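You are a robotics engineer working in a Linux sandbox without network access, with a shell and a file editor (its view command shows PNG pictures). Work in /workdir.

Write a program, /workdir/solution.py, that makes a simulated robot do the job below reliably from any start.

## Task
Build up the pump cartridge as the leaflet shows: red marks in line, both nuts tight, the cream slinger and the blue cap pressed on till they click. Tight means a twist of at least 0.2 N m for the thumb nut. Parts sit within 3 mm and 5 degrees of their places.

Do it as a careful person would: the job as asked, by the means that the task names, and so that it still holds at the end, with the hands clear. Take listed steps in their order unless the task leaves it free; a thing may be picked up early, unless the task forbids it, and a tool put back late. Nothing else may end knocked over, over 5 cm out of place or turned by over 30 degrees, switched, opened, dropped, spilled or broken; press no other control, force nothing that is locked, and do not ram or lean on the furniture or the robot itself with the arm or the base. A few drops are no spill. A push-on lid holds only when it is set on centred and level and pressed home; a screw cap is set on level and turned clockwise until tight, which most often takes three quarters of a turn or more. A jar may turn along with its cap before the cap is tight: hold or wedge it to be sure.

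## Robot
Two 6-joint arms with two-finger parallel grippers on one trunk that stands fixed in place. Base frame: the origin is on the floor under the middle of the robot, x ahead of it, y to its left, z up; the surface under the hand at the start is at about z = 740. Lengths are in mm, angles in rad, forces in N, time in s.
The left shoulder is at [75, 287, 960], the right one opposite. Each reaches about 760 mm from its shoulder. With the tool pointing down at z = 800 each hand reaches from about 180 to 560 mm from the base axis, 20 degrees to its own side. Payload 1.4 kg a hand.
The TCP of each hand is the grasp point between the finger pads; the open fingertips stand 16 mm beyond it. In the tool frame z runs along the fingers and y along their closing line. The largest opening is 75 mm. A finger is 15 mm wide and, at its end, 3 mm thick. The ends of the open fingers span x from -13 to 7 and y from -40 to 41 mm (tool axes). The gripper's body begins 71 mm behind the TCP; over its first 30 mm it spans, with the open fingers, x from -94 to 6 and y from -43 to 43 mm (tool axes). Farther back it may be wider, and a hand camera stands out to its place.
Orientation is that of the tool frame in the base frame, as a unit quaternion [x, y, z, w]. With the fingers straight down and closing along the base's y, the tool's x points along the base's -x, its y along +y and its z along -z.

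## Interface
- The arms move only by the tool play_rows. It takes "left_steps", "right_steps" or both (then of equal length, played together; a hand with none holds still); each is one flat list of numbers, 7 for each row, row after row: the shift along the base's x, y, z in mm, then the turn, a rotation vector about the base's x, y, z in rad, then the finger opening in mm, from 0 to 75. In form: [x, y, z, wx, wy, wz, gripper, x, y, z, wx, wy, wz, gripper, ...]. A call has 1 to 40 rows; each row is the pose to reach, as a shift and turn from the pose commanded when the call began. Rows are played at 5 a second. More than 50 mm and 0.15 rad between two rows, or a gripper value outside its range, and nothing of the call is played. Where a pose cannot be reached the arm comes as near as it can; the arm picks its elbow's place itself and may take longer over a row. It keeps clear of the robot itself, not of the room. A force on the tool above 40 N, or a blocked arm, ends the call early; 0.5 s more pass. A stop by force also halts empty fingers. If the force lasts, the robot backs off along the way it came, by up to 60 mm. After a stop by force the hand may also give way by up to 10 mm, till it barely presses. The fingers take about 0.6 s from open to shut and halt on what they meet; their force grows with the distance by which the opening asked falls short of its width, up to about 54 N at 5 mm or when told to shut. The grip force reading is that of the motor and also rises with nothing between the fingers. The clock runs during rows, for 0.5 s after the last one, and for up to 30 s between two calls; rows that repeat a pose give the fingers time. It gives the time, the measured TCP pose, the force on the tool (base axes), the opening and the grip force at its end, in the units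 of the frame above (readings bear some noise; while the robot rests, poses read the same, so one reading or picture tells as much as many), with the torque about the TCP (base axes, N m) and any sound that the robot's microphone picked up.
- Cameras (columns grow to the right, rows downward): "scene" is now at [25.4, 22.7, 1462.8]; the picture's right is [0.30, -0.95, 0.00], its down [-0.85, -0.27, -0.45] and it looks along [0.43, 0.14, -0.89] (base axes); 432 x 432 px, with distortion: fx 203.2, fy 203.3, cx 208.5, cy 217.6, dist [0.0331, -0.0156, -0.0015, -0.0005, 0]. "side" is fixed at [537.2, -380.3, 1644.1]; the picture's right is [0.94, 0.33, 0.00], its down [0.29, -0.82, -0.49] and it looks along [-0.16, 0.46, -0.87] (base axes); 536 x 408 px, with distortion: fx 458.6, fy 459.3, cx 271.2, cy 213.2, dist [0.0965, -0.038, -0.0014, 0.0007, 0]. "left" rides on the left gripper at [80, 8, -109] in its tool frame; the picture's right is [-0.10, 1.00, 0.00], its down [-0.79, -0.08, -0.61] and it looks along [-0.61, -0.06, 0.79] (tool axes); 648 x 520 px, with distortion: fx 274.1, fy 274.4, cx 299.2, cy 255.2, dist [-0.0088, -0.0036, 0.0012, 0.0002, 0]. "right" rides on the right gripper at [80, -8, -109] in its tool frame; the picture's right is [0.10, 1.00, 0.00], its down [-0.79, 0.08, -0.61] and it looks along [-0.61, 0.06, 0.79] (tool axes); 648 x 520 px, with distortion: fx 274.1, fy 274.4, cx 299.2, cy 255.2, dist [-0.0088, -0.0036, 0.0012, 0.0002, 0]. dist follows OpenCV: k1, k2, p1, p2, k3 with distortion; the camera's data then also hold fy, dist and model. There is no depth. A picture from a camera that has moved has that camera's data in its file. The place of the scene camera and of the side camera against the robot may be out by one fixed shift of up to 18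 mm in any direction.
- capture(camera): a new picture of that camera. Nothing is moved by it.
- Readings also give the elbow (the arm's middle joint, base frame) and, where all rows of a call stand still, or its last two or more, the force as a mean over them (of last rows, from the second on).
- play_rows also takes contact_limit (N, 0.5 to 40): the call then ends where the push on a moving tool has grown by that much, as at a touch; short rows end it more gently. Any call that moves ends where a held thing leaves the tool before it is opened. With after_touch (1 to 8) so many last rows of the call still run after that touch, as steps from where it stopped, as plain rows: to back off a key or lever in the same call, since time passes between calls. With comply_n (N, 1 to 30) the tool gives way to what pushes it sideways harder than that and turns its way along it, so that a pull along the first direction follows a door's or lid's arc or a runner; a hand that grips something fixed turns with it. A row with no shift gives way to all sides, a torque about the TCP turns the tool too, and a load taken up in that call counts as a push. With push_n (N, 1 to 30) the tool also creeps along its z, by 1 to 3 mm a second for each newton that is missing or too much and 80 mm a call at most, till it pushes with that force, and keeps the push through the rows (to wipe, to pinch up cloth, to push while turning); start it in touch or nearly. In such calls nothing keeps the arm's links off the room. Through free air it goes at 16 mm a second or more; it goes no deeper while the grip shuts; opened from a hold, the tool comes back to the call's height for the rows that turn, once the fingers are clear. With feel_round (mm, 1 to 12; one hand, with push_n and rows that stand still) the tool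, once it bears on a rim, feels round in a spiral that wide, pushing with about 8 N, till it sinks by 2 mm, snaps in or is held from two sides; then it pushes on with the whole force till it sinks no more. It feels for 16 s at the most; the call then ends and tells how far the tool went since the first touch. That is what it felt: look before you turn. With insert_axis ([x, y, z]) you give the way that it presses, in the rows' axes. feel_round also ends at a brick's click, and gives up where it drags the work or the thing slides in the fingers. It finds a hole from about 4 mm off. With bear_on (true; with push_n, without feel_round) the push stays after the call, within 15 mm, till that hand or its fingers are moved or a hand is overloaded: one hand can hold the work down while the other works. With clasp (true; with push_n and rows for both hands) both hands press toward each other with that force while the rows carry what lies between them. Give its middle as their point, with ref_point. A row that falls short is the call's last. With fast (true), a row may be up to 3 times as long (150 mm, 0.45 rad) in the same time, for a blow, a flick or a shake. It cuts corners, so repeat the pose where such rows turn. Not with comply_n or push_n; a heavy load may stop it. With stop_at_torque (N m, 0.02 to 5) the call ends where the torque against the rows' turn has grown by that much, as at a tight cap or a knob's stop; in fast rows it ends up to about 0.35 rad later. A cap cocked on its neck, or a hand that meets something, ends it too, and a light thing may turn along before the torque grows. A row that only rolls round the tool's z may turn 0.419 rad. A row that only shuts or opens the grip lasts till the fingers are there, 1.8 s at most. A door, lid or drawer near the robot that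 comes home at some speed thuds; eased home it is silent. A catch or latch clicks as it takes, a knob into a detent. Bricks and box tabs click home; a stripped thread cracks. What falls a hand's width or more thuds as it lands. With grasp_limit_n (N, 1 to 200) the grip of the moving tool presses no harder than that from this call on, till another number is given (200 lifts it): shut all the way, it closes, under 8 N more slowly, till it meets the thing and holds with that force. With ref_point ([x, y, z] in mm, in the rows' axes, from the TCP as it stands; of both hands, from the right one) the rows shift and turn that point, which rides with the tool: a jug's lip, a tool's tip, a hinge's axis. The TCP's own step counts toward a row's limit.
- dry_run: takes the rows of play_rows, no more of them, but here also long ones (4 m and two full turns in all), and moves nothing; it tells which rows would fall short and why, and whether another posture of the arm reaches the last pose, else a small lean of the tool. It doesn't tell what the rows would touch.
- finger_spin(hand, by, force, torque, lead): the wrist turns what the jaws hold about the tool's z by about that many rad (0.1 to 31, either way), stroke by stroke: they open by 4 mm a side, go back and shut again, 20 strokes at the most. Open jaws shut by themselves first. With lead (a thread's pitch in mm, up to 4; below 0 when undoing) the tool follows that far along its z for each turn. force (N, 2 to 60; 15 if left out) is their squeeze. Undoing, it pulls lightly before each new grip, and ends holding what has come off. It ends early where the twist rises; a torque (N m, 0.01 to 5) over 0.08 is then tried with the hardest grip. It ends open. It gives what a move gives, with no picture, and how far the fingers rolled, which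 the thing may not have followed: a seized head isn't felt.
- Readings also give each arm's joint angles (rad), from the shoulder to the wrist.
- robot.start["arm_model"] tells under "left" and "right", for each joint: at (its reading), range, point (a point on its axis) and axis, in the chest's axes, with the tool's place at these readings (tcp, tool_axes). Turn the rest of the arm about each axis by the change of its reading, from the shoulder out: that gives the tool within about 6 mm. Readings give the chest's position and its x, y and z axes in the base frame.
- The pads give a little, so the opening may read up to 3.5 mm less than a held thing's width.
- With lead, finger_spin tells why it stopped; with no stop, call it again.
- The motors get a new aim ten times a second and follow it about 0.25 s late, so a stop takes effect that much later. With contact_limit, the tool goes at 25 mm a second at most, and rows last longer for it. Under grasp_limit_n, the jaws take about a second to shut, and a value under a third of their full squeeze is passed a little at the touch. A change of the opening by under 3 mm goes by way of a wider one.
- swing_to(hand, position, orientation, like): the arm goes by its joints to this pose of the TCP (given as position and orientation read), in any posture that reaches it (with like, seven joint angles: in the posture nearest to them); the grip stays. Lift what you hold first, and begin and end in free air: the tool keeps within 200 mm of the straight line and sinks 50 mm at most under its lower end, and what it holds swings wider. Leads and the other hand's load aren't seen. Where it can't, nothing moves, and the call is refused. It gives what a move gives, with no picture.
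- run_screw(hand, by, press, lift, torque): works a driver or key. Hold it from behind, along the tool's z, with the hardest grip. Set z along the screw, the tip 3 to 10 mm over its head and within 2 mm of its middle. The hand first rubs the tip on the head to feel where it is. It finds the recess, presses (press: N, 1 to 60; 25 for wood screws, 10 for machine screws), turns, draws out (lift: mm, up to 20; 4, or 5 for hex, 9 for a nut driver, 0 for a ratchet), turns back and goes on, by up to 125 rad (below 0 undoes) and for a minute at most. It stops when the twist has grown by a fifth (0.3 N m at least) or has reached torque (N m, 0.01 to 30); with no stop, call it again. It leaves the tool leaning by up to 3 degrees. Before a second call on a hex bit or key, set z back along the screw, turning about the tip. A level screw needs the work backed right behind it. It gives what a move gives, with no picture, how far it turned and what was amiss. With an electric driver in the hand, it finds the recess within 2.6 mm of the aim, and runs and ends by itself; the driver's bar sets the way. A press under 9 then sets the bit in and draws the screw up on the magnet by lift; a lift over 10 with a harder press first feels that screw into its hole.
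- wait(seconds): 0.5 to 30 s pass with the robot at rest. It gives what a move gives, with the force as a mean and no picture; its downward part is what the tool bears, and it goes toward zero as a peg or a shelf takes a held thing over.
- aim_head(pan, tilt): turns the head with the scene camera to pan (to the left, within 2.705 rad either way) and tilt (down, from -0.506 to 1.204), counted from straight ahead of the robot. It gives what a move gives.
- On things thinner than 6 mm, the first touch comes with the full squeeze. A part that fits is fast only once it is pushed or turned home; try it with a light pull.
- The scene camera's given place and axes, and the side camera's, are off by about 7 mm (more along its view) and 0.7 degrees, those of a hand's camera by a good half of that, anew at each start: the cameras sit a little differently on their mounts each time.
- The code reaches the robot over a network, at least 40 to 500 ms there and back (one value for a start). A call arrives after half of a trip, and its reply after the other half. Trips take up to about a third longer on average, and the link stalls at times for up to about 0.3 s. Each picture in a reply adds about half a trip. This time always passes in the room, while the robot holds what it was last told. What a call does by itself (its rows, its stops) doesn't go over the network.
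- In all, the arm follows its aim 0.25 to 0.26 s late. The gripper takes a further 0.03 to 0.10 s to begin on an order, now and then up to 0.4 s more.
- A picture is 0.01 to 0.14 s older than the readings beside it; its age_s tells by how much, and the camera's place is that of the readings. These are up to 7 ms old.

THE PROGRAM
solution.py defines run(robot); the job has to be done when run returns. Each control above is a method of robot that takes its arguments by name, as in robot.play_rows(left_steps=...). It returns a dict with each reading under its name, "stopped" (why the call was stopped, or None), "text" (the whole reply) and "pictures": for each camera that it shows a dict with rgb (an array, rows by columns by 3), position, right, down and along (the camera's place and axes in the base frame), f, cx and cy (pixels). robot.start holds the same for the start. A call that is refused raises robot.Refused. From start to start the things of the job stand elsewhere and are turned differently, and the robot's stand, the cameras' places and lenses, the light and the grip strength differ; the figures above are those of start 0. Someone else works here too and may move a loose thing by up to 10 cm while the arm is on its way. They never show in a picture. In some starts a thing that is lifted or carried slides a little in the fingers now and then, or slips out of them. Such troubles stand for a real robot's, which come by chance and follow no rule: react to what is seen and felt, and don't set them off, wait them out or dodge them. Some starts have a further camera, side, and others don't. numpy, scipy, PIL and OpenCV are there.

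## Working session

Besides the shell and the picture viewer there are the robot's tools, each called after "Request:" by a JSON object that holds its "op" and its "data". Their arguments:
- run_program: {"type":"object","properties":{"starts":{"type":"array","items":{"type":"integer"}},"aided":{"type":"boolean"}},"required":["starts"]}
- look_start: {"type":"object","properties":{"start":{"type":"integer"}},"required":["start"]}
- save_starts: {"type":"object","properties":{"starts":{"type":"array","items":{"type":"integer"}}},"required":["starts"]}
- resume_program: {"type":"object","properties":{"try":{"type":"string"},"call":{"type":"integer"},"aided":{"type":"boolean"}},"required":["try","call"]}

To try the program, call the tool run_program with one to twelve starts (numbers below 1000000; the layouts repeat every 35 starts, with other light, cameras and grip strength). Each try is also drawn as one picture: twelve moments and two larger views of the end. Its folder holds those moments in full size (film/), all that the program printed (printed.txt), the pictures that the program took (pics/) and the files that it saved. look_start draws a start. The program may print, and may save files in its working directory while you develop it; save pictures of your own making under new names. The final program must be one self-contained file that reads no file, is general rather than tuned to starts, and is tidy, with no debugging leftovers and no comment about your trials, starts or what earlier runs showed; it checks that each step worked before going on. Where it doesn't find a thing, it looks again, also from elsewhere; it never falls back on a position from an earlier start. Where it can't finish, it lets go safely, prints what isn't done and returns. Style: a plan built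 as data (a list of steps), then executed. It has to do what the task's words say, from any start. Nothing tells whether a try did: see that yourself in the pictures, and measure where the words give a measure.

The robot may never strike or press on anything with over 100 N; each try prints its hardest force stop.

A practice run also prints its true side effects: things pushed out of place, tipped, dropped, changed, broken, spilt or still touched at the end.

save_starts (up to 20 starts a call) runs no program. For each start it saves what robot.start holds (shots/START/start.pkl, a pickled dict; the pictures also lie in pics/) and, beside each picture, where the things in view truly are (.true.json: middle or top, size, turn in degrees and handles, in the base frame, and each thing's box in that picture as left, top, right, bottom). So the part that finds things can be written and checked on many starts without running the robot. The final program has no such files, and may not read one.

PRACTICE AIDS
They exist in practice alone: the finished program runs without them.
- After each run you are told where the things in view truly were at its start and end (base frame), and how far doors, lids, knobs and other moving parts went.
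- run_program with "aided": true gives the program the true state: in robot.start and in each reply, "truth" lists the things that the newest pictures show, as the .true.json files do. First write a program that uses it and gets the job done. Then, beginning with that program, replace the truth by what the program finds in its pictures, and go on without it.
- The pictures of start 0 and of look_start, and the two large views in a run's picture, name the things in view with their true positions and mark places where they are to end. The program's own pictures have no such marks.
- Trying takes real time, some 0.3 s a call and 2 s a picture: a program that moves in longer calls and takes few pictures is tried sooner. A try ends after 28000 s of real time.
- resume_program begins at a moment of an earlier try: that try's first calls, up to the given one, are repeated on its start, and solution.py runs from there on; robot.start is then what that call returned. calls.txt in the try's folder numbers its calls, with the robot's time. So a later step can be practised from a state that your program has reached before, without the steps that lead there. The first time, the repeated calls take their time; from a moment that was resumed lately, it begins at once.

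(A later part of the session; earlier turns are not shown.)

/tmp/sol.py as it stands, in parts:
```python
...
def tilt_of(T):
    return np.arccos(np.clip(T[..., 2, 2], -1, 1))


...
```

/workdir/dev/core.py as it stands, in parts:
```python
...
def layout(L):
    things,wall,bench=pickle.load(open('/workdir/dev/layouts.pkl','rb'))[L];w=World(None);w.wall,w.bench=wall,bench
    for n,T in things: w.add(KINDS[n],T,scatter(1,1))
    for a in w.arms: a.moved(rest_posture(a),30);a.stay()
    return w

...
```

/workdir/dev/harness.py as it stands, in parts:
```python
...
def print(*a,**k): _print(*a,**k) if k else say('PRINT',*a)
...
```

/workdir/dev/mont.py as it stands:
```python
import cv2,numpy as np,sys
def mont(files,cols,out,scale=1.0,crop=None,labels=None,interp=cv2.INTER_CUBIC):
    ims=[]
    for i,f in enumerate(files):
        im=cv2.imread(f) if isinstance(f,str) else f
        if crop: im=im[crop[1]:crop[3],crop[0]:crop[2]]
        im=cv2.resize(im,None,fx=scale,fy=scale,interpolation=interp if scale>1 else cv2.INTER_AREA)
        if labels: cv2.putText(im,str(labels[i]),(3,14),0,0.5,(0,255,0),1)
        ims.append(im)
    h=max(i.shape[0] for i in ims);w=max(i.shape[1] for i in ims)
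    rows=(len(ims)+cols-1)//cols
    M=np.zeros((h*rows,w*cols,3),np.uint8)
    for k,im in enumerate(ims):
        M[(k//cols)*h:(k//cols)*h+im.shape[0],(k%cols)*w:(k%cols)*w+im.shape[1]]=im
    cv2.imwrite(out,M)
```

```bash
cd /workdir; cat src/m_job.py
```

```text
# ---------------------------------------------------------------- the job

@dataclass(eq=False)
class Step:
    """One part to be fitted: its seat on another part, and the heights over the seat at which it meets a rim."""

    kind: Kind
    on: Kind
    seat: np.ndarray
    rims: tuple
    drop: float = 0.0  # the height from which it is left to slide home, or is pressed or screwed home
    aside: float = 0.0  # how far the first rim's middle lies off the seat's, along y
    finish: str = ""


PLAN = [
    *[Step(PIN, STAND, flat(x, y, 22), (12,), drop=3) for x, y in PIN_HOLES],
    Step(THICK_RING, STAND, flat(0, 0, 34), (74, 14)),
    Step(TALL_ROTOR, STAND, flat(0, 0, 23.5), (22, 10.5), aside=1.5),
    *[Step(LONG_VANE, TALL_ROTOR, flat(x, 0, 10.5), (21.5,), drop=15) for x in (16, -16)],
    Step(MIDDLE_PLATE, STAND, flat(0, 0, 56), (52,)),
    Step(THIN_RING, STAND, flat(0, 0, 66), (42,)),
    Step(SHORT_ROTOR, TALL_ROTOR, flat(0, 0, 42.5), (16, 9.5), aside=1.5),
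    *[Step(SHORT_VANE, SHORT_ROTOR, flat(x, 0, 0), (15.5,), drop=10) for x in (16, -16)],
    Step(COVER, STAND, flat(0, 0, 82), (26,)),
    *[Step(WASHER, STAND, flat(x, 0, 94), (14,), drop=6) for x in STUDS],
    *[Step(NUT, STAND, flat(x, 0, 98), (10,), drop=3, finish="screw") for x in STUDS],
    Step(BUSH, COVER, flat(0, 0, 3), (25, 9)),
    Step(SLINGER, BUSH, flat(0, 0, 18), (7,), finish="click"),
    Step(CAP, COVER, flat(0, -PORT, 3), (9,), finish="click"),
    Step(VALVE, COVER, flat(0, PORT, 3), (9,), drop=2),
]
AROUND = np.array(list(product(np.arange(-3.6, 3.7, 0.3), np.arange(-3.6, 3.7, 0.3), [0])))
ATTEMPTS = 7
EASY_REACH = 460
TIGHT = 0.3  # N m: the twist asked for, and some more for the joints' friction


class Fitter:
    """Works through the plan."""

    def __init__(self, robot):
        self.world, self.wishes, self.placed = World(robot), {}, {}
        for arm in self.world.arms:
            arm.read(robot.start)
            arm.stay()

    # ------------------------------------------------ getting ready

    def survey(self, _):
        pictures = sweep(self.world)
        if self.world.bench is None:
            find_fixtures(self.world, pictures)
        find_parts(self.world, pictures)

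    def bring_stand_near(self, _):
        """Slide the stand into reach where it is too far off, first putting aside the parts that are in its way."""
        world = self.world
        for _ in range(12):
            self.seek_lost()
            if not world.holder and min(reach_of(arm, world.stand.centre) for arm in world.arms) < EASY_REACH:
                return
            shift, parts = plan_slide(world)
            if parts and not world.holder:
                grip, arm, part = cheapest((picking(arm, part, part.T), arm, part) for arm in world.arms for part in parts)
                pick(arm, part, grip)
            if world.holder:
                way = [(STAND_SWEEP, shifted(world.stand.T, share * shift)) for share in np.linspace(0, 1, 5)]
                self.put_aside(world.holder, way)
            elif norm(shift) > 15:
                slide_stand(world, shift)
            else:
                return

    # ------------------------------------------------ fetching a part

    def seat(self, step):
        return self.world.all(step.on)[0].T @ step.seat

    def placing(self, arm, grips, part, step, least=0.0):
        seat = self.seat(step)
        return placing(arm, grips, part, seat, step.drop, CLEAR_HEIGHT - seat[2, 3], least=least)

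    def wanted(self, arm, part, step):
        """All grips of a part, at what it costs this arm to fit the part from them."""
        if arm not in self.wishes:
            grips = self.wishes[arm] = self.placing(arm, grips_of(part.kind), part, step)
            grips.cost = on_any_side(grips, part.kind)
        return self.wishes[arm]

    def choose_grip(self, part, T, step):
        """The cost, the arm and the grip to take a part from T with, so that this arm or the other one can fit it."""
        picks = {arm: picking(arm, part, T) for arm in self.world.arms}
        options = [(np.inf, None, None)]
        for arm, grips in picks.items():
            if len(grips.best()):
                total = grips.cost + self.wanted(arm, part, step).cost
                options.append((total.min(), arm, grips[total.argmin()]))
        for (some, gain), (arm, grips) in product([(np.s_[:24:3], 2.5), (np.s_[1::3], 10)], picks.items()):
            ways = len(grips) // len(part.kind.symmetries)
            for grip in grips[grips.cost.reshape(-1, ways).argmin(0) * ways + np.arange(ways)].best(90)[some]:
                if min(option[0] for option in options) > grip.cost + gain:
                    cost = meeting(arm, grip, self.wanted(self.world.other(arm), part, step)).cost
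                    options.append((grip.cost + 2 + min(cost, 20), arm, grip))
        return min(options, key=lambda option: option[0])

    def take(self, step):
        """Pick up the part for a step that is the easiest to fit."""
        world = self.world
        self.seek_lost()
        if all(part.fitted for part in world.all(step.kind)):
            find_parts(world, sweep(world))
        parts = [part for part in world.all(step.kind) if not part.fitted]
        if not parts:
            raise Trouble(f"no {step.kind.name} is to be seen")
        if step.kind in SIGNS:
            tell_way_round(world, parts[0])
        _, arm, grip, part = min(((*self.choose_grip(part, part.T, step), part) for part in parts),
                                 key=lambda option: option[0])
        if arm is None:
            arm = by_nearness(world, part.centre)[0]
            grips = improvised(arm, part).best()
            if part.kind in PLATES and grips.cost.min(initial=np.inf) > 5:
                with suppress(Trouble):
                    draw_nearer(arm, part)
            if part in world.things and not len(grips):
                world.lose(part)
            if part not in world.things:
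                raise Trouble(f"the {part.kind.name} cannot be gripped where it lay")
            grip = grips[0]
        pick(arm, part, grip)

    def put_aside(self, arm, keep_free=(), step=None):
        """Set the held part down, for a step so that it is easy to take up and fit from there."""
        part = arm.held
        taker = min(self.world.arms, key=lambda hand: self.wanted(hand, part, step).cost.min()) if step else arm
        tools = list(islice(resting_places(arm, taker, keep_free), 16 if step else 1))
        if not tools:
            raise Trouble(f"there is no place to put the {part.kind.name} down")
        if step:
            tools = sorted(tools[::4 if part.kind.alike == ROUND and tilt_of(tools[0] @ part.local) < 0.1 else 1],
                           key=lambda tool: round(2 * min(self.choose_grip(part, tool @ part.local, step)[0], 99)))
        set_down(arm, tools[0])

    def fetch(self, step):
        """Get a part for the step into a hand that can fit it. Gives that arm and its grip."""
        world, passed = self.world, False
        for _ in range(6):
            if not world.holder:
                self.take(step)
            arm, part = world.holder, world.holder.held
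            ways = self.placing(arm, held_grip(arm).turned(part.kind), part, step, -1).best()
            cost, plan = ways.cost.min(initial=np.inf), Meeting(np.inf)
            if cost > 2.5 and not passed and arm.firm:
                plan = meeting(arm, held_grip(arm)[0], self.wanted(world.other(arm), part, step), 10000)
            passed = plan.cost + 2 < cost
            if passed:
                pass_on(arm, plan)
            elif len(ways):
                return arm, ways[0]
            else:
                self.put_aside(arm, step=step)
        raise Trouble(f"no grip was found from which the {step.kind.name} can be fitted")

    # ------------------------------------------------ fitting it

    def stack(self, step):
        """What to look at to learn where a step's seat is."""
        top = [part for part in self.placed.values() if part.kind in PLATES][-1:]
        return list(dict.fromkeys([self.world.stand, *top, *self.world.all(step.on)]))

    def line_up(self, arm, step, grip):
        """Hold the part just over its first rim and look from two sides. Gives the tool's pose for each height."""
        world, part, other = self.world, arm.held, self.world.other(arm)
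        part.reframe(inv(grip.G @ part.local))

        def tool(height):
            return raised(self.seat(step), height) @ inv(part.local)

        other.make_room(world.stand.centre)
        arm.travel(arm.inverse(tool(CLEAR_HEIGHT - self.seat(step)[2, 3])))
        world.stand.loosen(scatter((1, 1, 0), (0, 0, 1)))
        picture = arm.look()
        if not any([sighted(world, picture, thing) for thing in self.stack(step)[:2]]):
            world.lose(world.stand)
            raise Trouble("the stand is not where it was")
        sight_held(arm, picture)
        arm.settle(arm.straight(tool(step.rims[0] + 7)))
        points = np.r_[ring(part.T[:3, 3], min(part.kind.size[0], 80)), ring(part.centre, 4)]
        side = other.look_at(points, 30, taken=[arm.camera.T[:3, 3]], shun=[arm.inverse(tool(step.drop))])
        may_have_slid(part, 0.5, 1.5)
        for picture in (side, arm.look()):
            for thing in (*self.stack(step), part):
                sighted(world, picture, thing)
        return tool

    def offset(self, part, step):
        """Where a part is, counted from its seat."""
        return part.T[:3, 3] - self.seat(step)[:3, 3]

    def tap(self, arm, step, tool, rim, aim, miss):
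        """Set the part on a rim and push it on lightly. Gives where it landed and where it got to.

        The landing is made by the shoulder alone: the other joints stick, so it is known where the part comes down.
        """
        shoulder = np.eye(6)[1]
        q = arm.inverse(shifted(tool(rim), aim - miss))
        dip = shoulder / -arm.chain.jacobian(q)[2, 1]
        arm.play([*arm.straight(shifted(tool(rim + 4), aim), pace=8), *(q - 3.5 * dip + SHAKE),
                  *(q + shoulder * FRICTION + np.outer((0, 1.5, 2.5), dip))])
        landed = self.offset(arm.held, step)
        deeper = shifted(tool(max(rim - 6, step.drop)), landed * (1, 1, 0) - miss) @ arm.held.local
        wiggle = (0, 0.04, 0.04, -0.04, -0.04, 0) if miss.any() and step.kind.alike < ROUND else (0,)
        arm.shake(arm.inverse(deeper @ turn(Z, wiggle) @ inv(arm.held.local)))
        return landed, self.offset(arm.held, step)

    def start_thread(self, arm):
        """Turn the held nut a little while bearing on it, till it stays on its stud against a light pull."""
        nut, G = arm.held.T, inv(arm.held.local)
        turns = np.linspace(0, 0.5, 5)
        for _ in range(3):
            forth, back = (arm.inverse(raised(nut, -2) @ turn(Z, way * turns) @ G) for way in (-1, 1))
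            forth, back = (q[np.minimum.accumulate(arm.room(q)) > 0] for q in (forth, back))
            arm.push = np.r_[-3 * Z, 0, 0, 0]
            arm.shake([arm.q, *back, *back[::-1], *forth])
            T, arm.push = arm.T, np.zeros(6)
            arm.shake(arm.straight(raised(T, 9), pace=5))
            caught = arm.T[2, 3] - T[2, 3] < 4.5
            arm.shake([arm.inverse(T)])
            if caught:
                return
        raise Trouble("the thumb nut's thread does not catch")

    def feel_in(self, arm, step, tool, rim, middle):
        """Tap the part on a rim, each time where the way in is likeliest, till it goes in. Gives where it did."""
        odds, miss = (1 + (AROUND ** 2).sum(1) / 2) ** -2.5, np.zeros(3)
        caught = np.exp(-cdist(AROUND, AROUND, "sqeuclidean"))
        for _ in range(10):
            aim = middle + AROUND[(caught @ odds).argmax()]
            landed, there = self.tap(arm, step, tool, rim, aim, miss)
            if there[2] < rim - (1.6 if step.finish == "screw" else 2.7):
                return there * (1, 1, 0)
            miss += 0.5 * (landed - aim) * (1, 1, 0)
            for tried, share in ((landed, 0.85), (there, 0.5)):
                odds = odds * (1 - share * np.exp(-((middle + AROUND - tried)[:, :2] ** 2).sum(1) / 0.7))
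        raise Trouble(f"the {step.kind.name} does not go in")

    def lower(self, arm, step, tool):
        middle = step.aside * self.world.stand.T[:3, 1]
        for rim in step.rims:
            middle = (self.feel_in(arm, step, tool, rim, middle) - middle) / 2
        if step.finish:
            return
        for further in (0, 3, 6):
            if self.offset(arm.held, step)[2] > step.drop + 1 + further / 4:
                arm.shake(arm.straight(shifted(tool((step.drop or -2) - further), middle), pace=6))
        if self.offset(arm.held, step)[2] > step.drop + 3:
            raise Trouble(f"the {step.kind.name} does not go home")

    def bear_down(self, arm, forces):
        """Push straight down, harder and harder till there is a click, then ease off."""
        T, clicks = arm.T, self.world.clicks
        for force in forces:
            if self.world.clicks <= clicks:
                arm.push = np.r_[-force * Z, 0, 0, 0]
                arm.shake([arm.inverse(raised(T, arm.T[2, 3] - T[2, 3]))])
        arm.push = np.outer(np.linspace(0.9, 0.1, 10), arm.push)
        arm.play([arm.goal] * 10)
        arm.push = np.zeros(6)

    def rise(self, arm):
        """Draw the empty hand straight up off the stack."""
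        T = arm.T
        arm.goal, arm.push = arm.q, np.zeros(6)
        ends = raised(T, np.linspace(max(CLEAR_HEIGHT + 15 - T[2, 3], 30), 10, 6))
        arm.line(ends[np.argmax(arm.room(arm.inverse(ends)) > 0)], pace=10)

    def release(self, arm, step):
        """Let go of the part, opening as wide as there is room."""
        world, part = self.world, arm.held
        height = self.offset(part, step)[2] if step.finish == "screw" else 0
        openings = np.minimum(arm.width + np.array([5, 9, 14]), WIDEST)
        gaps = [hand_gap(raised(arm.T, np.array([0, 10, 25])), wide, wide, world.obstacles(), 2.5).min() for wide in openings]
        let_go(arm, openings[np.argmax(gaps + openings / 20)], world.stand)
        part.reset(inv(world.stand.T) @ raised(self.seat(step), height), scatter((0.6, 0.6, 0.3), (0.3, 0.3, 1.5)), world.stand)
        part.fitted, self.placed[step] = True, part
        self.rise(arm)

    def place(self, step):
        arm, grip = self.fetch(step)
        tool, clicks = self.line_up(arm, step, grip), self.world.clicks
        try:
            self.lower(arm, step, tool)
            if step.finish == "screw":
                self.start_thread(arm)
            if step.finish == "click" and self.world.clicks == clicks:
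                self.bear_down(arm, (6, 11, 16, 22))
        except Trouble:
            if self.world.clicks <= clicks:
                raise
        self.release(arm, step)

    # ------------------------------------------------ finishing and checking

    def press(self, part, height, forces):
        """Push a part that stands so high over its seat home with the shut fingertips."""
        world = self.world
        grip, arm = cheapest((placing(arm, fingertip_poses(part.kind), part, part.T, 4, height + 35), arm)
                             for arm in world.arms)
        world.other(arm).make_room(part.centre)
        arm.settle(arm.way_to(arm.inverse(raised(part.T @ grip.G, height + 35))), 0)
        sighted(world, arm.look(), world.stand)
        arm.settle(arm.straight(raised(part.T @ grip.G, height + 6)))
        arm.shake(arm.straight(raised(part.T @ grip.G, -1), pace=4))
        self.bear_down(arm, forces)
        self.rise(arm)

    def is_tight(self, arm):
        """Whether the nut between the fingers bears the twist that it has to."""
        arm.goal, T = arm.q, arm.T
        for _ in range(4):
            arm.push[5] -= TIGHT + 0.08 - min(arm.torque[2], TIGHT) if arm.push[5] or arm.torque[2] < 0 else TIGHT
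            arm.grip(0)
            if arm.torque[2] > TIGHT:
                return True
            if abs(yaw_of(arm.T @ inv(T))) > 0.05:
                break
        arm.push = np.zeros(6)
        return False

    def tighten(self, nut, seat):
        """Run a nut down stroke by stroke, quickly at first, till it is tight."""
        world, opening, caught = self.world, 38, nut.T[2, 3] - seat[2, 3]
        (_, grip, angle), arm = max(((stroke(arm, nut), arm) for arm in world.arms), key=lambda option: option[0][0])
        if grip is None:
            raise Trouble("no hand can turn the nut")

        def arc(step):
            return arm.inverse(nut.T @ turn(Z, -np.linspace(0, angle, int(angle / step) + 2)) @ grip.G)

        world.other(arm).withdraw()
        arm.settle(arm.way_to(arm.inverse(raised(nut.T @ grip.G, 30)), opening), opening)
        picture = arm.look()
        nut.loosen(scatter((0, 0, 1), 0))
        for thing in (world.stand, *world.all(COVER), nut):
            sighted(world, picture, thing)
        arm.settle(arm.straight(nut.T @ grip.G, pace=12))
        quick, tight = True, False
        for count in range(int((caught + 4) * 2 * np.pi / angle)):
            quick &= count * angle < 30 and nut.T[2, 3] > seat[2, 3] + 1.5
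            rows = arc(0.3 if quick else 0.13)
            try:
                arm.play([rows[0], rows[0], *rows], 0, **({"fast": True} if quick else {"stop_at_torque": 0.2}))
                stiff = arm.torque[2] > 0.2
            except Stopped as stop:
                stiff = True
                if "torque" not in str(stop) and "held thing" not in str(stop):
                    arm.grip(opening)
                    raise
            between_fingers = 20 < arm.opening < 28
            quick, tight = quick and not stiff, stiff and between_fingers and self.is_tight(arm)
            nut.local = raised(nut.local, -np.clip(nut.T[2, 3] - seat[2, 3], 0, angle / 2 / np.pi))
            if tight or not between_fingers:
                break
            back = arc(0.3)[norm(arc(0.3) - arm.goal, axis=1).argmin()::-1]
            arm.play([back[0], back[0], *back], opening, fast=True)
            if stiff or count % 4 == 1:
                arm.settle(back[-1:])
        arm.grip(opening)
        self.rise(arm)
        if not tight:
            raise Trouble("the thumb nut does not come tight")
        nut.local = inv(world.stand.T) @ seat

    def inspect(self, step, pictures):
        """How clearly the pictures show the step's part at its seat, and how high over it."""
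        part, seat = self.placed[step], self.seat(step)
        guesses = [(part.kind, T) for T in raised(seat, np.arange(0, step.drop + 7, 3))]
        prior = scatter(1, min(60 / part.shape.radius, 5), pose(part.shape.centre))
        finding = recognise(guesses, prior, pictures, self.world.bodies(part), False)
        return finding.merit, finding.T[2, 3] - seat[2, 3] if finding.kind else 0

    def has_strayed(self, part):
        """Whether a part that isn't to be seen at its seat is found somewhere else."""
        world = self.world
        world.lose(part)
        known = list(world.things)
        self.seek_lost()
        if any(norm(thing.centre - part.centre) > 7 for thing in world.all(part.kind) if thing not in known):
            return True
        world.things = [*known, part]
        return False

    def check(self, step):
        """Look whether the part sits home, and push it there if it has stuck on the way."""
        world, part, pictures = self.world, self.placed[step], []
        for arm in world.arms:
            if norm(arm.T[:3, 3] - part.centre) < 350:
                pictures.append(arm.look())
                for thing in self.stack(step):
                    sighted(world, pictures[-1], thing)
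        merit, height = self.inspect(step, pictures)
        if merit < 0.35:
            merit, height = self.inspect(step, close_looks(world, part.centre, part.kind.size[0], (50, 50)))
        if merit < 0.33 and not step.finish and self.has_strayed(part):
            del self.placed[step]
            raise Trouble(f"the {part.kind.name} has not stayed in its place")
        if merit > 0.35 and height > (6 if part.kind is WASHER else 4) and step.drop and not step.finish:
            self.press(part, height, (2, 4))

    def make_fast(self):
        """Press on the parts that click in, till a click has been heard for each."""
        parts = [part for step, part in self.placed.items() if step.finish == "click"]
        for part in reversed(parts):
            if self.world.clicks < len(parts):
                self.press(part, 3, (8, 16, 24))
        if self.world.clicks < len(parts):
            raise Trouble(f"the {parts[-1].kind.name} does not click")

    def carry_out(self, step, attempt):
        """Do a step, or what is left of it. Every other attempt begins with a new grip."""
        world, self.wishes = self.world, {}
        if world.holder and attempt % 2 == 0:
            part = world.holder.held
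            self.put_aside(world.holder, step=step if part.kind is step.kind else None)
            if part in world.things:
                world.lose(part)
        if step not in self.placed:
            self.place(step)
        part = self.placed[step]
        if step.finish == "screw":
            self.tighten(part, self.seat(step))
        self.make_fast()
        self.check(step)

    # ------------------------------------------------ troubles

    def seek_lost(self):
        world = self.world
        while world.lost:
            kind, point = world.lost.pop()
            if kind is STAND:
                seek_stand(world)
            else:
                seek(world, kind, point)

    def recover(self):
        """Get the hands clear, feel whether a held part is still there, and look for whatever is lost."""
        world = self.world
        for arm in world.arms:
            if arm.held:
                arm.goal, arm.push = arm.q, np.zeros(6)
                arm.grip(0)
                if arm.opening < 1.2:
                    world.lose(arm.held)
                    arm.held = None
        for arm in sorted(world.arms, key=lambda arm: arm.held is not None):
            arm.back_off()
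        for arm in (*world.arms, world.left):
            if not arm.held:
                with suppress(Trouble):
                    arm.withdraw()
        self.seek_lost()

    def persist(self, action, *arguments):
        """Try an action again and again, putting things right in between."""
        for attempt in range(ATTEMPTS):
            try:
                if attempt:
                    self.recover()
                return action(*arguments, attempt)
            except Trouble as trouble:
                if attempt == ATTEMPTS - 1:
                    raise
                print(f"trying again: {trouble}")

    def leave(self, _):
        """Put down what is still held and take both hands away."""
        if self.world.holder:
            self.put_aside(self.world.holder)
        for arm in self.world.arms:
            arm.back_off()
            arm.withdraw()
```

```bash
cd /workdir/dev; cat ed.py; cat t61.py; cat harness.py; cat x1.py; cat stub.py; cat build.py
```

```text
def sub(f,a,b):
    import glob
    f=glob.glob(f'/workdir/src/{f}_*.py')[0] if len(f)==1 else f
    s=open(f).read();assert s.count(a)==1,(f,a,s.count(a));open(f,'w').write(s.replace(a,b))
def swap(f,name,new):
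    """replace a top-level def/class or a method by new text"""
    import glob,ast
    f=glob.glob(f'/workdir/src/{f}_*.py')[0];s=open(f).read();n=ast.parse(s)
    for p in name.split('.'): n,=[x for x in n.body if getattr(x,'name','')==p]
    L=s.split('\n');a=min([n.lineno]+[d.lineno for d in n.decorator_list])
    open(f,'w').write('\n'.join(L[:a-1]+(new.strip('\n').split('\n') if new else [])+L[n.end_lineno+(0 if new else 1 if '.' in name else 2):]))
from core import *
import re
for d in sorted(glob.glob('/workdir/runs/03[03]*')):
    C=pickle.load(open(d+'/calls.pkl','rb'));byn={c[0]:c for c in C};log=open(d+'/log.txt').read();out=[];last=0
    for l in log.split('\n'):
        if 'torque grew' in l or 'held thing left' in l: last=int(l[:4])
        if 'is_tight' in l:
            n=int(l[:4]);a=last if n-last<=4 else n-1;s=[]
            ch=Chain(1 if byn[n][1]=='left' else -1)
            for k in range(a+1,n+1):
                s.append(f"{byn[k][5][2]*100:.0f}/{-1000*yaw_of(ch.forward(byn[k][3])@inv(ch.forward(byn[k-1][3]))):.0f}")
            if 'True' in l: out.append(f"[{byn[a][5][2]*100:.0f} "+' '.join(s)+f" o{l.split()[-1]} L{180-tilt_of(ch.forward(byn[n][3]))/DEG:.0f}]")
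            else: out.append('.')
    print(d[-3:],''.join(out))
"""dev: logging wrapper round the real program"""

import traceback
LOG=open('log.txt','a');T0=time.time();N=[0];TRUTH={};CALLS=[]
def say(*a): print(f'{N[0]:4d}',*[np.round(x,2) if isinstance(x,(np.ndarray,float)) else x for x in a],file=LOG,flush=True)
class Spy:
    def __init__(s,r): s.r=r;s.start=r.start;s.Refused=r.Refused
    def __reduce__(s): return (int,())
    def __getattr__(s,name):
        def f(**kw):
            if time.time()-T0>LIMIT[0] or os.path.exists('/workdir/STOP'): raise TimeUp()
            r=getattr(s.r,name)(**kw);N[0]+=1
            ex=[l for l in r['text'].split('\n') if not l.startswith(('left_','right_','time','chest','head','stops so'))and 'allow' not in l]
            if name!='capture' and (ex or r['stopped']): say('!!',name,r['stopped'],ex)
            if r.get('truth') and name=='capture': TRUTH['now']=r['truth']
            return r
        return f
def truth(kind):
    tr=TRUTH.get('now',[]);st=[t for t in tr if 'stand' in t['name']]
    if not st: return None
    S=inv(flat(*st[0]['centre'][:2],740,st[0]['yaw']*DEG))
    return [(apply(S,t['centre'])[:2].round(1).tolist(),t['foot_top_z'][0]-740,round(wrap(t['yaw']-st[0]['yaw'],360)),t['tilt']) for t in tr if (kind is None or t['name']==kind.name or kind.name.split()[-1]==t['name'].split()[-1] and kind in (WASHER,VALVE,CAP,SLINGER)) and norm(apply(S,t['centre'])[:2])<70]
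os.makedirs('d',exist_ok=True)
_look=Hand.look
def look(s):
    p=_look(s);p.n=N[0];cv2.imwrite(f'd/{p.n:04d}.jpg',p.rgb[...,::-1],[1,97,cv2.IMWRITE_JPEG_SAMPLING_FACTOR,cv2.IMWRITE_JPEG_SAMPLING_FACTOR_444]);keep(s.world,p,'look',s.T[:3,3]);return p
def keep(s,p,name,c): pickle.dump((p.T,p.focal,p.middle,p.distortion,TRUTH.get('now'),[(t.kind.name,t.T) for t in s.things],[(a.opening,a.T) for a in s.arms],name,c),open(f'd/{p.n:04d}.pkl','wb'))
Hand.look=look
_sight=World.sight
def sight(s,picture,arm,frame,shape,least=.45):
    before=inv(arm.camera.T)@frame.T;f=_sight(s,picture,arm,frame,shape,least)
    if s.bench is not None and least<9:
        name=frame.kind.name if isinstance(frame,Thing) else 'fingers';c=apply(f.T,shape.centre)
        say('   see',arm.name[0],name,f'q={f.quality:.2f} n={f.seen:.0f} d={picture.distance(c):.0f}',(untwist(inv(before)@inv(arm.camera.T)@frame.T)/np.repeat([1,DEG],3)).round(1))
        keep(s,picture,name,apply(frame.T,shape.centre))
    return f
World.sight=sight
_play=Hand.play
def play(s,postures,*a,**k):
    g=s.goal
    try: return _play(s,postures,*a,**k)
    except Stopped as e:
        if 'torque grew' not in str(e) and 'held thing' not in str(e): pickle.dump((s,g,postures),open(f'stop_{N[0]:04d}.pkl','wb'))
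        raise
    finally: CALLS.append((N[0],s.name,s.chain.inverse(s.command),s.q,s.force,s.torque,s.goal,s.held and s.held.kind.name))
Hand.play=play
_settle=Hand.settle
def settle(s,*a,**k):
    r=_settle(s,*a,**k);say('   settle',s.name[0],s.T[:3,3]-s.forward(s.goal)[:3,3],'bias',(s.bias*np.repeat([1,1000],3)).round(1));return r
Hand.settle=settle
def trace(name,fmt=lambda a,r:''):
    owner,_,attr=name.rpartition('.');g=getattr(globals()[owner],attr) if owner else globals()[attr]
    def f(*a,**k):
        t=time.process_time()
        try: r=g(*a,**k)
        except Trouble as e: say(name,'TROUBLE',e);raise
        say(name,fmt(a,r),f'[{time.process_time()-t:.1f}s]');return r
    setattr(globals()[owner],attr,f) if owner else globals().__setitem__(attr,f)
def lean(T): return round(180-tilt_of(T)/DEG)
trace('identify',lambda a,r:f'{a[1][:3,3]} {r.kind and r.kind.name} {r.merit:.2f} tilt {r.kind and round(tilt_of(r.T)/DEG)} proof {r.proof:.0f}')
trace('tell_way_round',lambda a,r:f'{a[1].proof:.0f} {yaw_of(a[1].T)/DEG:.0f} tilt {tilt_of(a[1].T)/DEG:.0f} true {ab(a[1].kind)}')
trace('find_nested',lambda a,r:f'{a[1].name} {len(a[0].all(a[1]))}')
trace('Fitter.choose_grip',lambda a,r:f'{a[1].kind.name} at {a[2][:3,3].round()} cost {r[0]:.2f} '+(f'{r[1].name} w={r[2].width} lean={lean(a[2]@r[2].G)}' if r[1] else ''))
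trace('close_on',lambda a,r:f'{a[0].opening} of {a[2].width}')
for n in ('draw_nearer','follow_tray','pass_on','sweep','Hand.back_off','Fitter.press','Fitter.tighten','Fitter.line_up'): trace(n)
trace('set_down',lambda a,r:f'{a[1][:3,3].round()}')
trace('close_looks',lambda a,r:f'{a[1].round()} {a[2]} {[p.n for p in r]}')
trace('seek',lambda a,r:f'{a[1].name} {[(t.centre.round(),round(tilt_of(t.T)/DEG)) for t in a[0].all(a[1])]} true {ab(a[1])}')
trace('seek_stand',lambda a,r:f'{a[0].stand.centre.round()} {yaw_of(a[0].stand.T)/DEG:.0f} true {ab(STAND)}')
trace('plan_slide',lambda a,r:f'{r[0]} {[t.kind.name for t in r[1]]}')
trace('slide_stand',lambda a,r:f'{a[0].stand.centre.round()}')
trace('Fitter.tap',lambda a,r:f'{a[4]} aim {a[5][:2].round(1)} {r[0].round(1)} {r[1].round(1)} F {a[1].force}')
trace('Fitter.lower',lambda a,r:f'{a[0].offset(a[1].held,a[2]).round(1)} lean {lean(a[1].T)} {a[1].name}')
trace('Fitter.start_thread',lambda a,r:f'{a[1].held.T[2,3]-838:.1f}')
trace('improvised',lambda a,r:f'{a[1].kind.name} '+(f'{r.cost[0]:.1f} open {r.opening[0]:.0f} lean {lean(a[1].T@r.G[0])} at {apply(r.G[0],PAD).round()} across {r.G[0][:3,1].round(1)}' if len(r) else ''))
trace('Fitter.is_tight',lambda a,r:f'{r} {a[1].torque} {a[1].opening}')
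trace('stroke',lambda a,r:f'{a[0].name} {r[0]:.1f} {r[2]:.1f}')
trace('Fitter.bear_down',lambda a,r:f'{a[0].world.clicks} {a[1].force}')
trace('Fitter.inspect',lambda a,r:f'{np.round(r,2)} {[p.n for p in a[2]]} {truth(a[1].kind)}')
def ab(k): return [(t['centre'],t['yaw'],t['tilt']) for t in TRUTH.get('now',[]) if t['name']==k.name or k.name.split()[-1]==t['name'].split()[-1] and k in (WASHER,VALVE,CAP,SLINGER,STAND)]
class TimeUp(Exception): pass
LIMIT=[1e9]
_print=print
def print(*a,**k): _print(*a,**k) if k else say('PRINT',*a)
def checkpoint(f,tag):
    pickle.dump((f,N[0]),open(f'ck_{N[0]:04d}.pkl','wb'));say('==== checkpoint',tag,f'real {time.time()-T0:.0f}s cpu {time.process_time():.0f}s')
def restore(robot,path):
    f,N[0]=pickle.load(open(path,'rb'));f.world.robot=robot;return f
def guarded(main):
    def run(robot):
        try: main(Spy(robot))
        except Exception: traceback.print_exc(file=LOG);_print(traceback.format_exc()[-200:])
        finally: pickle.dump(CALLS,open('calls.pkl','wb'));say(f'end real {time.time()-T0:.0f}s cpu {time.process_time():.0f}s')
    return run
ATTEMPTS=4;LIMIT[0]=4200
def main(robot):
    f=Fitter(robot);w=f.world
    f.persist(f.survey);say('found',len(w.things));checkpoint(f,'survey')
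    try: f.persist(f.bring_stand_near)
    except Trouble as e: say('GAVE UP stand',e)
    checkpoint(f,'stand')
    for k,st in enumerate(PLAN):
        try:
            if st.on is STAND or any(t.fitted for t in w.all(st.on)): f.persist(f.carry_out,st)
        except TimeUp: raise
        except Exception as e:
            say('GAVE UP',st.kind.name,repr(e))
            if not isinstance(e,Trouble): traceback.print_exc(file=LOG)
            if st.kind in PLATES: break
            with suppress(Trouble): f.recover()
        checkpoint(f,f'{k+1} {st.kind.name}')
    f.persist(f.leave)
    for p in range(2):
        by_nearness(w,w.stand.centre)[0].look_at(ring(w.stand.centre+40*Z,100),(25,65)[p]);say('END',[(t['name'].split()[-1],) for t in TRUTH.get('now',[])].__len__(),truth(None))
run=guarded(main)
import sys;sys.path.insert(0,'/workdir/dev')
import core
for f in ('harness','x1'): exec(compile(open(f'/workdir/dev/{f}.py').read(),f'/workdir/dev/{f}.py','exec'),core.__dict__)
run=core.run
"""dev: joins the src modules into one file"""
import glob,sys
head=open('/workdir/src/0_head.txt').read()
open(sys.argv[1] if len(sys.argv)>1 else '/workdir/solution.py','w').write(head+''.join(open(f).read() for f in sorted(glob.glob('/workdir/src/[a-z]_*.py'))))
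```

```bash
cd /workdir/dev; python t61.py; grep -l crack ../runs/*/log.txt | head; cat mock.py
```

```text
143 ..........[-28 23/10 30/7 28/9 32/10 o[0.0s] L9]..[-14 14/8 26/6 31/14 o[0.0s] L4]
144 ....[-21 15/9 22/11 28/12 32/14 o[0.0s] L3]..[5 20/7 21/6 33/15 o[0.0s] L3]
149 .[-19 18/12 29/16 28/2 31/12 o[0.0s] L7]...[-7 28/7 27/2 39/5 o[0.0s] L2]
152 ....[-19 23/8 27/6 33/10 o[0.0s] L4].[-8 10/10 21/18 23/15 38/16 o[0.0s] L5]
155 
156 
158 ....[-2 20/5 27/8 27/5 31/8 o[0.0s] L1]....[-17 17/8 29/8 24/8 33/12 o[0.0s] L8]
162 .....[-26 9/9 27/12 25/10 33/12 o[0.0s] L3]....[-17 20/12 23/8 30/8 32/11 o[0.0s] L2]
163 ...[-33 24/10 27/9 32/10 o[0.0s] L3]....[-1 29/5 31/3 o[0.0s] L3]
168 .....[-15 17/7 27/5 28/5 33/8 o[0.0s] L2]...[-17 13/9 21/14 24/14 37/13 o[0.0s] L2]
171 
174 ...[-31 21/9 26/5 32/8 o[0.0s] L3]..[-22 35/7 o[0.0s] L9]
176 .......[8 18/6 19/3 33/5 o[0.0s] L39]....[2 16/4 22/4 28/8 44/5 o[0.1s] L24]
177 .....[-7 17/7 24/6 25/8 31/12 o[0.0s] L2]..[-9 24/10 26/9 28/10 33/10 o[0.0s] L6]
180 .....[-5 14/6 29/9 30/8 32/9 o[0.0s] L3]...[-55 23/13 23/2 37/6 o[0.0s] L3]
181 ..................[-21 11/6 23/18 27/13 31/11 o[0.0s] L0]
182 ....[-4 15/8 28/10 39/11 o[0.0s] L4]..[-17 12/7 24/15 29/11 31/10 o[0.0s] L3]
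183 .......[-3 23/8 30/6 33/7 o[0.0s] L10].....[-22 19/9 21/8 31/13 o[0.0s] L10]
185 ...[-5 22/12 32/13 o[0.0s] L6]..[-15 6/6 22/18 23/12 39/12 o[0.1s] L4]
186 ...[-6 23/5 34/2 o[0.0s] L1]...[-19 20/11 26/9 28/12 31/10 o[0.0s] L15]
188 ....[-7 16/7 30/10 34/11 o[0.0s] L2]....[-32 23/12 28/8 33/9 o[0.0s] L2]
189 .....[2 16/6 21/6 31/9 o[0.0s] L2]...[-29 20/9 32/10 o[0.0s] L6]
192 .......................
194 ...[-13 11/9 26/10 29/10 32/9 o[0.0s] L2]........[-9 15/10 25/8 31/14 o[0.0s] L2]
"""dev: a perfect robot without pictures, to shake out errors in the logic"""
import core,os,sys
os.makedirs('/tmp/mock',exist_ok=True);os.chdir('/tmp/mock')
exec('''
class R:
    Refused=KeyError
def play(s,postures,opening=None,**o):
    postures=np.array(postures)
    if np.isnan(postures).any(): raise Trouble("nan")
    s.aim(postures);CNT[0]+=1;CNT[1]+=len(postures)*.2+.8
    if opening is not None: s.asked=opening
    s.q=s.goal=postures[-1];s.opening=max(s.asked,W[0] if s.asked==0 else 0) if not s.held else s.width
    p=np.atleast_2d(s.push)[-1];s.torque=-1.1*p[3:]+(0,0,.3*('stop_at_torque' in o));s.world.clicks+=p[2]<-23
Hand.play=play;W=[0];CNT=[0,0]
class Pic: pass
def look(s):
    p=Pic();p.arm=s;p.T=s.camera.T;return p
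Hand.look=look
World.sight=lambda s,p,a,f,sh,least=0:Fit(f.T,0,60,100)
_c=close_on
def close_on(a,t,g): W[0]=g.width or g.opening-10;_c(a,t,g);W[0]=24;print(a.name[0]+str(round(g.width)),end=' ')
World.lose=lambda s,t:t.kind is STAND or print('LOSE',end=' ')
Fitter.inspect=lambda *a:(.5,0);_st=Fitter.start_thread
def st_(s,a):
    try: _st(s,a)
    except Trouble as e:
        if 'catch' not in str(e): raise
Fitter.start_thread=st_;way_round=lambda *a:30
_w=Hand.way_to
def way_to(s,q,o=None):
    try: return _w(s,q,o)
    except Trouble:
        o=s.world.other(s);print([(s.forward(x)[:3,3].round(),x,arm_gap(s,x,40).round(),mutual_gap(s,x,o,o.q).round(),body_gap(hand_balls(s,x,40),s.world.obstacles()).round()) for x in (s.goal,q)]);raise
Hand.way_to=way_to
def tr(n):
    g=globals()[n]
    def f(*a): print(n,end=' ');return g(*a)
    globals()[n]=f
for n in ('pass_on','set_down','slide_stand','improvised','draw_nearer'): tr(n)
_la=Hand.look_at
def look_at(s,pts,*a,**k):
    p=_la(s,pts,*a,**k)
    if p is None or norm(p.T[:3,3]-pts[0])>320: print('NOVIEW' if p is None else 'far',end=' ')
    return p
Hand.look_at=look_at
ATTEMPTS=1
for r in sys.argv[1:]:
    w=layout(int(r));f=Fitter.__new__(Fitter);f.world=w;f.placed={};w.lost=[];w.clicks=0;CNT[:]=0,0;t0=time.time()
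    for a in w.arms: a.q=a.goal=rest_posture(a);a.opening=30;a.stay();a.width=0
    print('\\n##',r,int(r)%35,w.stand.centre.round(),end=' ')
    try: f.persist(f.bring_stand_near)
    except Trouble as e: print('GAVE UP',e,end=' ')
    print(w.stand.centre.round(),end=' ')
    for k,st in enumerate(PLAN):
        if all(t.fitted for t in w.all(st.kind)): t=w.add(st.kind,f.seat(st),scatter(1,1));t.fitted=True;continue
        print(f'|{k+1}',end=' ')
        try: f.persist(f.carry_out,st)
        except Trouble as e:
            print('GAVE UP',e,end=' ')
            if st not in f.placed: t=w.holder.held if w.holder else [t for t in w.all(st.kind) if not t.fitted][0];t.reset(f.seat(st),scatter(1,1));t.fitted=True
            for a in w.arms: a.held=None;a.q=a.goal=rest_posture(a)
    f.persist(f.leave);print(np.round(CNT),round(time.time()-t0),flush=True)
''',core.__dict__)
```

```bash
cd /workdir/dev; cat core.py; cat t62.py; ls; ls ../shots | tr '\n' ' '
```

```text
"""dev: loads the src modules into one namespace"""
import os;os.environ['OPENBLAS_NUM_THREADS']='1'
import glob,pickle,sys,time
for _f in sorted(glob.glob('/workdir/src/[a-y]_*.py')): exec(compile(open(_f).read(),_f,'exec'))
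np.set_printoptions(suppress=True,linewidth=200,precision=2)
from mont import mont
def load(run,sel=None):
    import lib1
    L=pickle.load(open(f'/workdir/runs/{run}/log.pkl','rb'));out=[]
    for n,_,m in L:
        if n=='snap' and m['cam'] in lib1.K and (sel is None or sel(m)):
            p=Picture(dict(m,rgb=cv2.imread(f'/workdir/runs/{run}/'+m['file'])[...,::-1]));p.h=m['cam'];p.name=m['file'];p.truth=m['truth']
            p.state={h:(lib1.K[h].qmeas(m['state'],h),m['state'][h+'_opening']) for h in lib1.K};out.append(p)
    np.set_printoptions(suppress=True,linewidth=200,precision=2)
    return out
def goto(w,p):
    for a in w.arms: a.moved(*p.state[a.name])
    a=getattr(w,p.h);w.place(p,a);return a
def draw(p,bodies,scale=2,centre=None,box=None,flip=True,gamma=.8,dots=True):
    c0=np.zeros(2,int);sz=p.size
    if centre is not None:
        sz=np.array([box,box]);c0=np.clip(p.pixels(np.array(centre,float))-box/2,0,p.size-box).astype(int)
    im=(255*(p.rgb[c0[1]:c0[1]+sz[1],c0[0]:c0[0]+sz[0],::-1]/255)**gamma).astype('uint8')
    im=cv2.resize(im,None,fx=scale,fy=scale,interpolation=cv2.INTER_CUBIC)
    for k,(s,T) in enumerate(bodies):
        v=View(p,apply(T,s.centre),s.radius,[b for j,b in enumerate(bodies) if j!=k]);o=v.outline(s,T)
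        for u in (o[0]+v.corner-c0+.5)*scale-.5: cv2.circle(im,tuple(int(a) for a in np.round(u)),0 if scale<5 else 1,[(0,255,0),(255,255,0),(255,0,255)][k%3],-1)
    return im[::-1,::-1].copy() if flip else im
def ortho(P,z,xr,yr,s=1.,best=False):
    G=np.stack(np.meshgrid(np.arange(xr[1],xr[0],-s),np.arange(yr[1],yr[0],-s),[z],indexing='ij'),-1)[:,:,0];S=0;W=1e-20
    for p in P:
        u=p.pixels(G);m=cv2.dilate(p.cover(p.grippers),np.ones((15,15)))
        w=p.shows(u)*(sample(m,u)==0)*(300/norm(G-p.T[:3,3],axis=-1))**(6 if not best else 30);S=S+sample(p.rgb,u,cv2.INTER_CUBIC)*w[...,None];W=W+w
    return (S/W[...,None]).astype('uint8')[...,::-1].copy()
from scipy.spatial import cKDTree
def shapefit(items,make,th,prior,iters=4,play=1.,sd=3.,reach=4,name=''):
    """items: list of [pictures,T,bodies]"""
    th=np.array(th,float);n=len(th);th0=th.copy()
    for it in range(iters):
        H=np.eye(n)/np.array(sd)**2;g=H@(th0-th);Q=[];R=[]
        for item in items:
            P,T=item[:2];mk=(lambda t:make(t,*item[3:]));m0=mk(th);ms=[mk(th+.05*e) for e in np.eye(n)]
            V=[View(p,apply(T,m0.centre),m0.radius+10,item[2]) for p in P]
            f=align(m0,T,prior,V,reach if it<2 else 2,play);item[1]=T=f.T;Q.append(f.quality);rows=[]
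            if f.quality<.3: continue
            for k,v in enumerate(V):
                px,nn,ln,gr,mo=v.outline(m0,T)
                if len(px)<5: continue
                wd=(reach/2.5 if it<2 else .8);pl,st=v.steps(px,nn,reach);tr=st/(1+(pl/wd)**2)**2;b=np.arange(len(px)),tr.argmax(1);o=px+nn*pl[b][:,None]
                def res(m):
                    a=v.outline(m,T);d,i=cKDTree(np.c_[a[0],a[3]*100,a[1]*8]).query(np.c_[px,gr*100,nn*8]);return ((px-a[0][i])*unit(a[1][i]+nn)).sum(1)
                A=np.array([-res(m)/.05 for m in ms]).T;w=tr[b]*np.minimum(ln/3,1)*(np.abs(A).max(1)<5)/.16
                S=np.zeros((len(px),2*len(V)));S[:,2*k:2*k+2]=nn;rows.append((A,np.c_[mo,S],w,pl[b]))
            A,Jm,w,r=map(np.concatenate,zip(*rows));K=np.diag(np.r_[np.zeros(6),np.full(2*len(V),play**-2)]);K[:6,:6]=np.linalg.inv(prior)
            Hp=np.linalg.inv(Jm.T@(Jm*w[:,None])+K);C=A.T@(Jm*w[:,None])
            H+=A.T@(A*w[:,None])-C@Hp@C.T;g+=A.T@(w*r)-C@Hp@(Jm.T@(w*r))
        th=th+np.linalg.solve(H,g)*1.2
    print(name,th.round(2),'sd',np.sqrt(np.diag(np.linalg.inv(H))).round(2),'q',np.mean(Q).round(2),np.min(Q).round(2),len(Q))
    return th
import copyreg
KINDS={k.name:k for k in list(globals().values()) if isinstance(k,Kind)}
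def _kind(n): return KINDS[n]
def _shape(n): return KINDS[n].shape
def _solids(s): return Shape(*s)
copyreg.pickle(Kind,lambda k:(_kind,(k.name,)))
copyreg.pickle(Shape,lambda s:next(((_shape,(k.name,)) for k in KINDS.values() if k.shape is s),None) or (gripper,(round(2*(s.solids[0].high[:,1].min()+.1),1),)))
def dump(run,n):
    d=glob.glob(f'/workdir/runs/{run}')[0]+f'/d/{n:04d}';T,fo,mi,di,tr,th,gr,name,c=pickle.load(open(d+'.pkl','rb'));rgb=cv2.imread(d+'.jpg')[...,::-1]
    p=Picture(dict(rgb=rgb,f=fo[0],fy=fo[1],cx=mi[0],cy=mi[1],dist=di));p.T=T;p.grippers=[(gripper(round(o,1)),G) for o,G in gr];p.things=th;p.name=name;p.c=c;p.truth=tr;p.n=n
    return p
def plan_view(w,s=.42,extra=()):
    im=np.full((int(760*s),int(1300*s),3),255,'uint8');px=lambda p:np.round(np.c_[(800-p[:,1])*s,(860-p[:,0])*s]).astype(np.int32)
    for y in (300,-300):
        for r in (440,): cv2.circle(im,tuple(px(np.array([[60,y]]))[0].tolist()),int(r*s),(200,200,200))
    col={WOOD:(150,200,230),STEEL:(130,130,130),WHITE:(225,225,225),NAVY:(120,60,20),BLACK:(0,0,0),BROWN:(20,40,110),BRASS:(0,160,200),CREAM:(0,200,0),BLUE:(255,0,0),RED:(0,0,255)}
    for t in w.things: cv2.fillConvexPoly(im,cv2.convexHull(px(apply(t.T,t.shape.corners))),col[t.kind.colour])
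    for sh,T in extra: cv2.polylines(im,[cv2.convexHull(px(apply(T,sh.corners)))],True,(255,0,255))
    return im
def layout(L):
    things,wall,bench=pickle.load(open('/workdir/dev/layouts.pkl','rb'))[L];w=World(None);w.wall,w.bench=wall,bench
    for n,T in things: w.add(KINDS[n],T,scatter(1,1))
    for a in w.arms: a.moved(rest_posture(a),30);a.stay()
    return w

def pictures_of(run,ns):
    d=glob.glob(f'/workdir/runs/{run}')[0];C=pickle.load(open(d+'/calls.pkl','rb'));w=World(None);P=[]
    for n in ns:
        if not os.path.exists(f'{d}/d/{n:04d}.jpg'): continue
        p=dump(run,n);last={c[1]:c[3] for c in C if c[0]<n};gr=pickle.load(open(f'{d}/d/{n:04d}.pkl','rb'))[6]
        p.postures=[(last.get(a.name,rest_posture(a)),g[0]) for a,g in zip(w.arms,gr)];p.arm=w.arms[int(norm(gr[0][1][:3,3]-p.T[:3,3])>norm(gr[1][1][:3,3]-p.T[:3,3]))];P.append(p)
    return w,P
from core import *
for L in range(35):
    w=layout(L);out=[]
    for t in w.things:
        r=min(reach_of(a,t.centre) for a in w.arms)
        if r>672 and t.kind not in FIXTURES: out.append(f'{t.kind.name} {r:.0f} {t.centre.round()} t{tilt_of(t.T)/DEG:.0f}')
    if out: print(L,'; '.join(out))
007_start0.fit
007_start0.obs
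007_start26.fit
007_start26.obs
__pycache__
a.log
build.py
cal.pkl
cl.py
core.py
e1.py
e2.py
e3.py
e4.py
e5.py
ed.py
harness.py
layouts.pkl
lg
lib0.py
lib1.py
mk_layouts.py
mock.py
mock2.py
mock_base.txt
mont.py
show.py
sm.py
stub.py
survey_sol.py
sv105.pkl
sv106.pkl
sv107.pkl
sv108.pkl
sv109.pkl
sv110.pkl
sv111.pkl
sv112.pkl
sv113.pkl
sv114.pkl
sv115.pkl
sv116.pkl
sv117.pkl
sv118.pkl
sv119.pkl
sv120.pkl
sv121.pkl
sv122.pkl
sv123.pkl
sv124.pkl
sv125.pkl
sv126.pkl
sv127.pkl
sv128.pkl
t1.py
t10.py
t11.py
t12.py
t13.py
t14.py
t15.py
t16.py
t17.py
t18.py
t19.py
t2.py
t20.py
t21.py
t22.py
t23.py
t24.py
t25.py
t26.py
t27.py
t28.py
t29.py
t3.py
t30.py
t31.py
t32.py
t33.py
t34.py
t35.py
t36.py
t37.py
t38.py
t39.py
t4.py
t40.py
t41.py
t42.py
t43.py
t44.py
t45.py
t46.py
t47.py
t48.py
t49.py
t5.py
t50.py
t51.py
t52.py
t53.py
t54.py
t55.py
t56.py
t57.py
t58.py
t59.py
t6.py
t60.py
t61.py
t62.py
t7.py
t8.py
t9.py
vis0.py
x1.py
x_dry.py
x_full.py
0 1 10 11 12 13 130 14 15 156 16 17 171 18 19 2 20 21 22 23 24 25 26 27 28 29 3 30 31 32 33 34 35 36 4 5 6 7 70 8 9 
```

```bash
cd /workdir/dev; python t62.py; cat > t63.py <<'E'
from core import *
for k in (CAP,VALVE,NUT,BUSH,SLINGER,SHORT_VANE):
    out=[]
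    for L in range(35):
        w=layout(L)
        for t in w.all(k): out.append(f"{L}:{tilt_of(t.T)/DEG:.0f}/{t.T[2,3]-740:.0f}") if tilt_of(t.T)>.1 else 0
    print(k.name,' '.join(out))
E
python t63.py
```

```text
3 short vane 689 [685. -11. 748.] t0
4 middle plate 723 [726. 581. 755.] t12
6 red valve 715 [ 755. -132.  750.] t0
7 red valve 674 [679. -35. 750.] t0
14 thumb nut 682 [ 722. -136.  749.] t0; blue cap 689 [ 741. -194.  752.] t0; short vane 689 [716. -90. 748.] t0
15 tall rotor 686 [566. 763. 766.] t0; thumb nut 703 [706.  23. 749.] t0; slinger 695 [706. -46. 746.] t0
16 thin stator ring 679 [625. 676. 757.] t10
23 short rotor 721 [713. 606. 762.] t0; thumb nut 687 [ 723. -123.  749.] t0; slinger 698 [702. -25. 746.] t0
31 middle plate 687 [659. 637. 745.] t0; blue cap 703 [702. -15. 752.] t0
blue cap 27:90/7
red valve 24:93/8
thumb nut 4:90/13 8:92/13 8:90/13 10:90/13 14:55/6 19:88/12 21:91/13 24:180/18 24:180/18 25:180/18 31:89/13 32:88/12 33:90/13
bearing bush 
slinger 25:91/12
short vane 32:90/6
```

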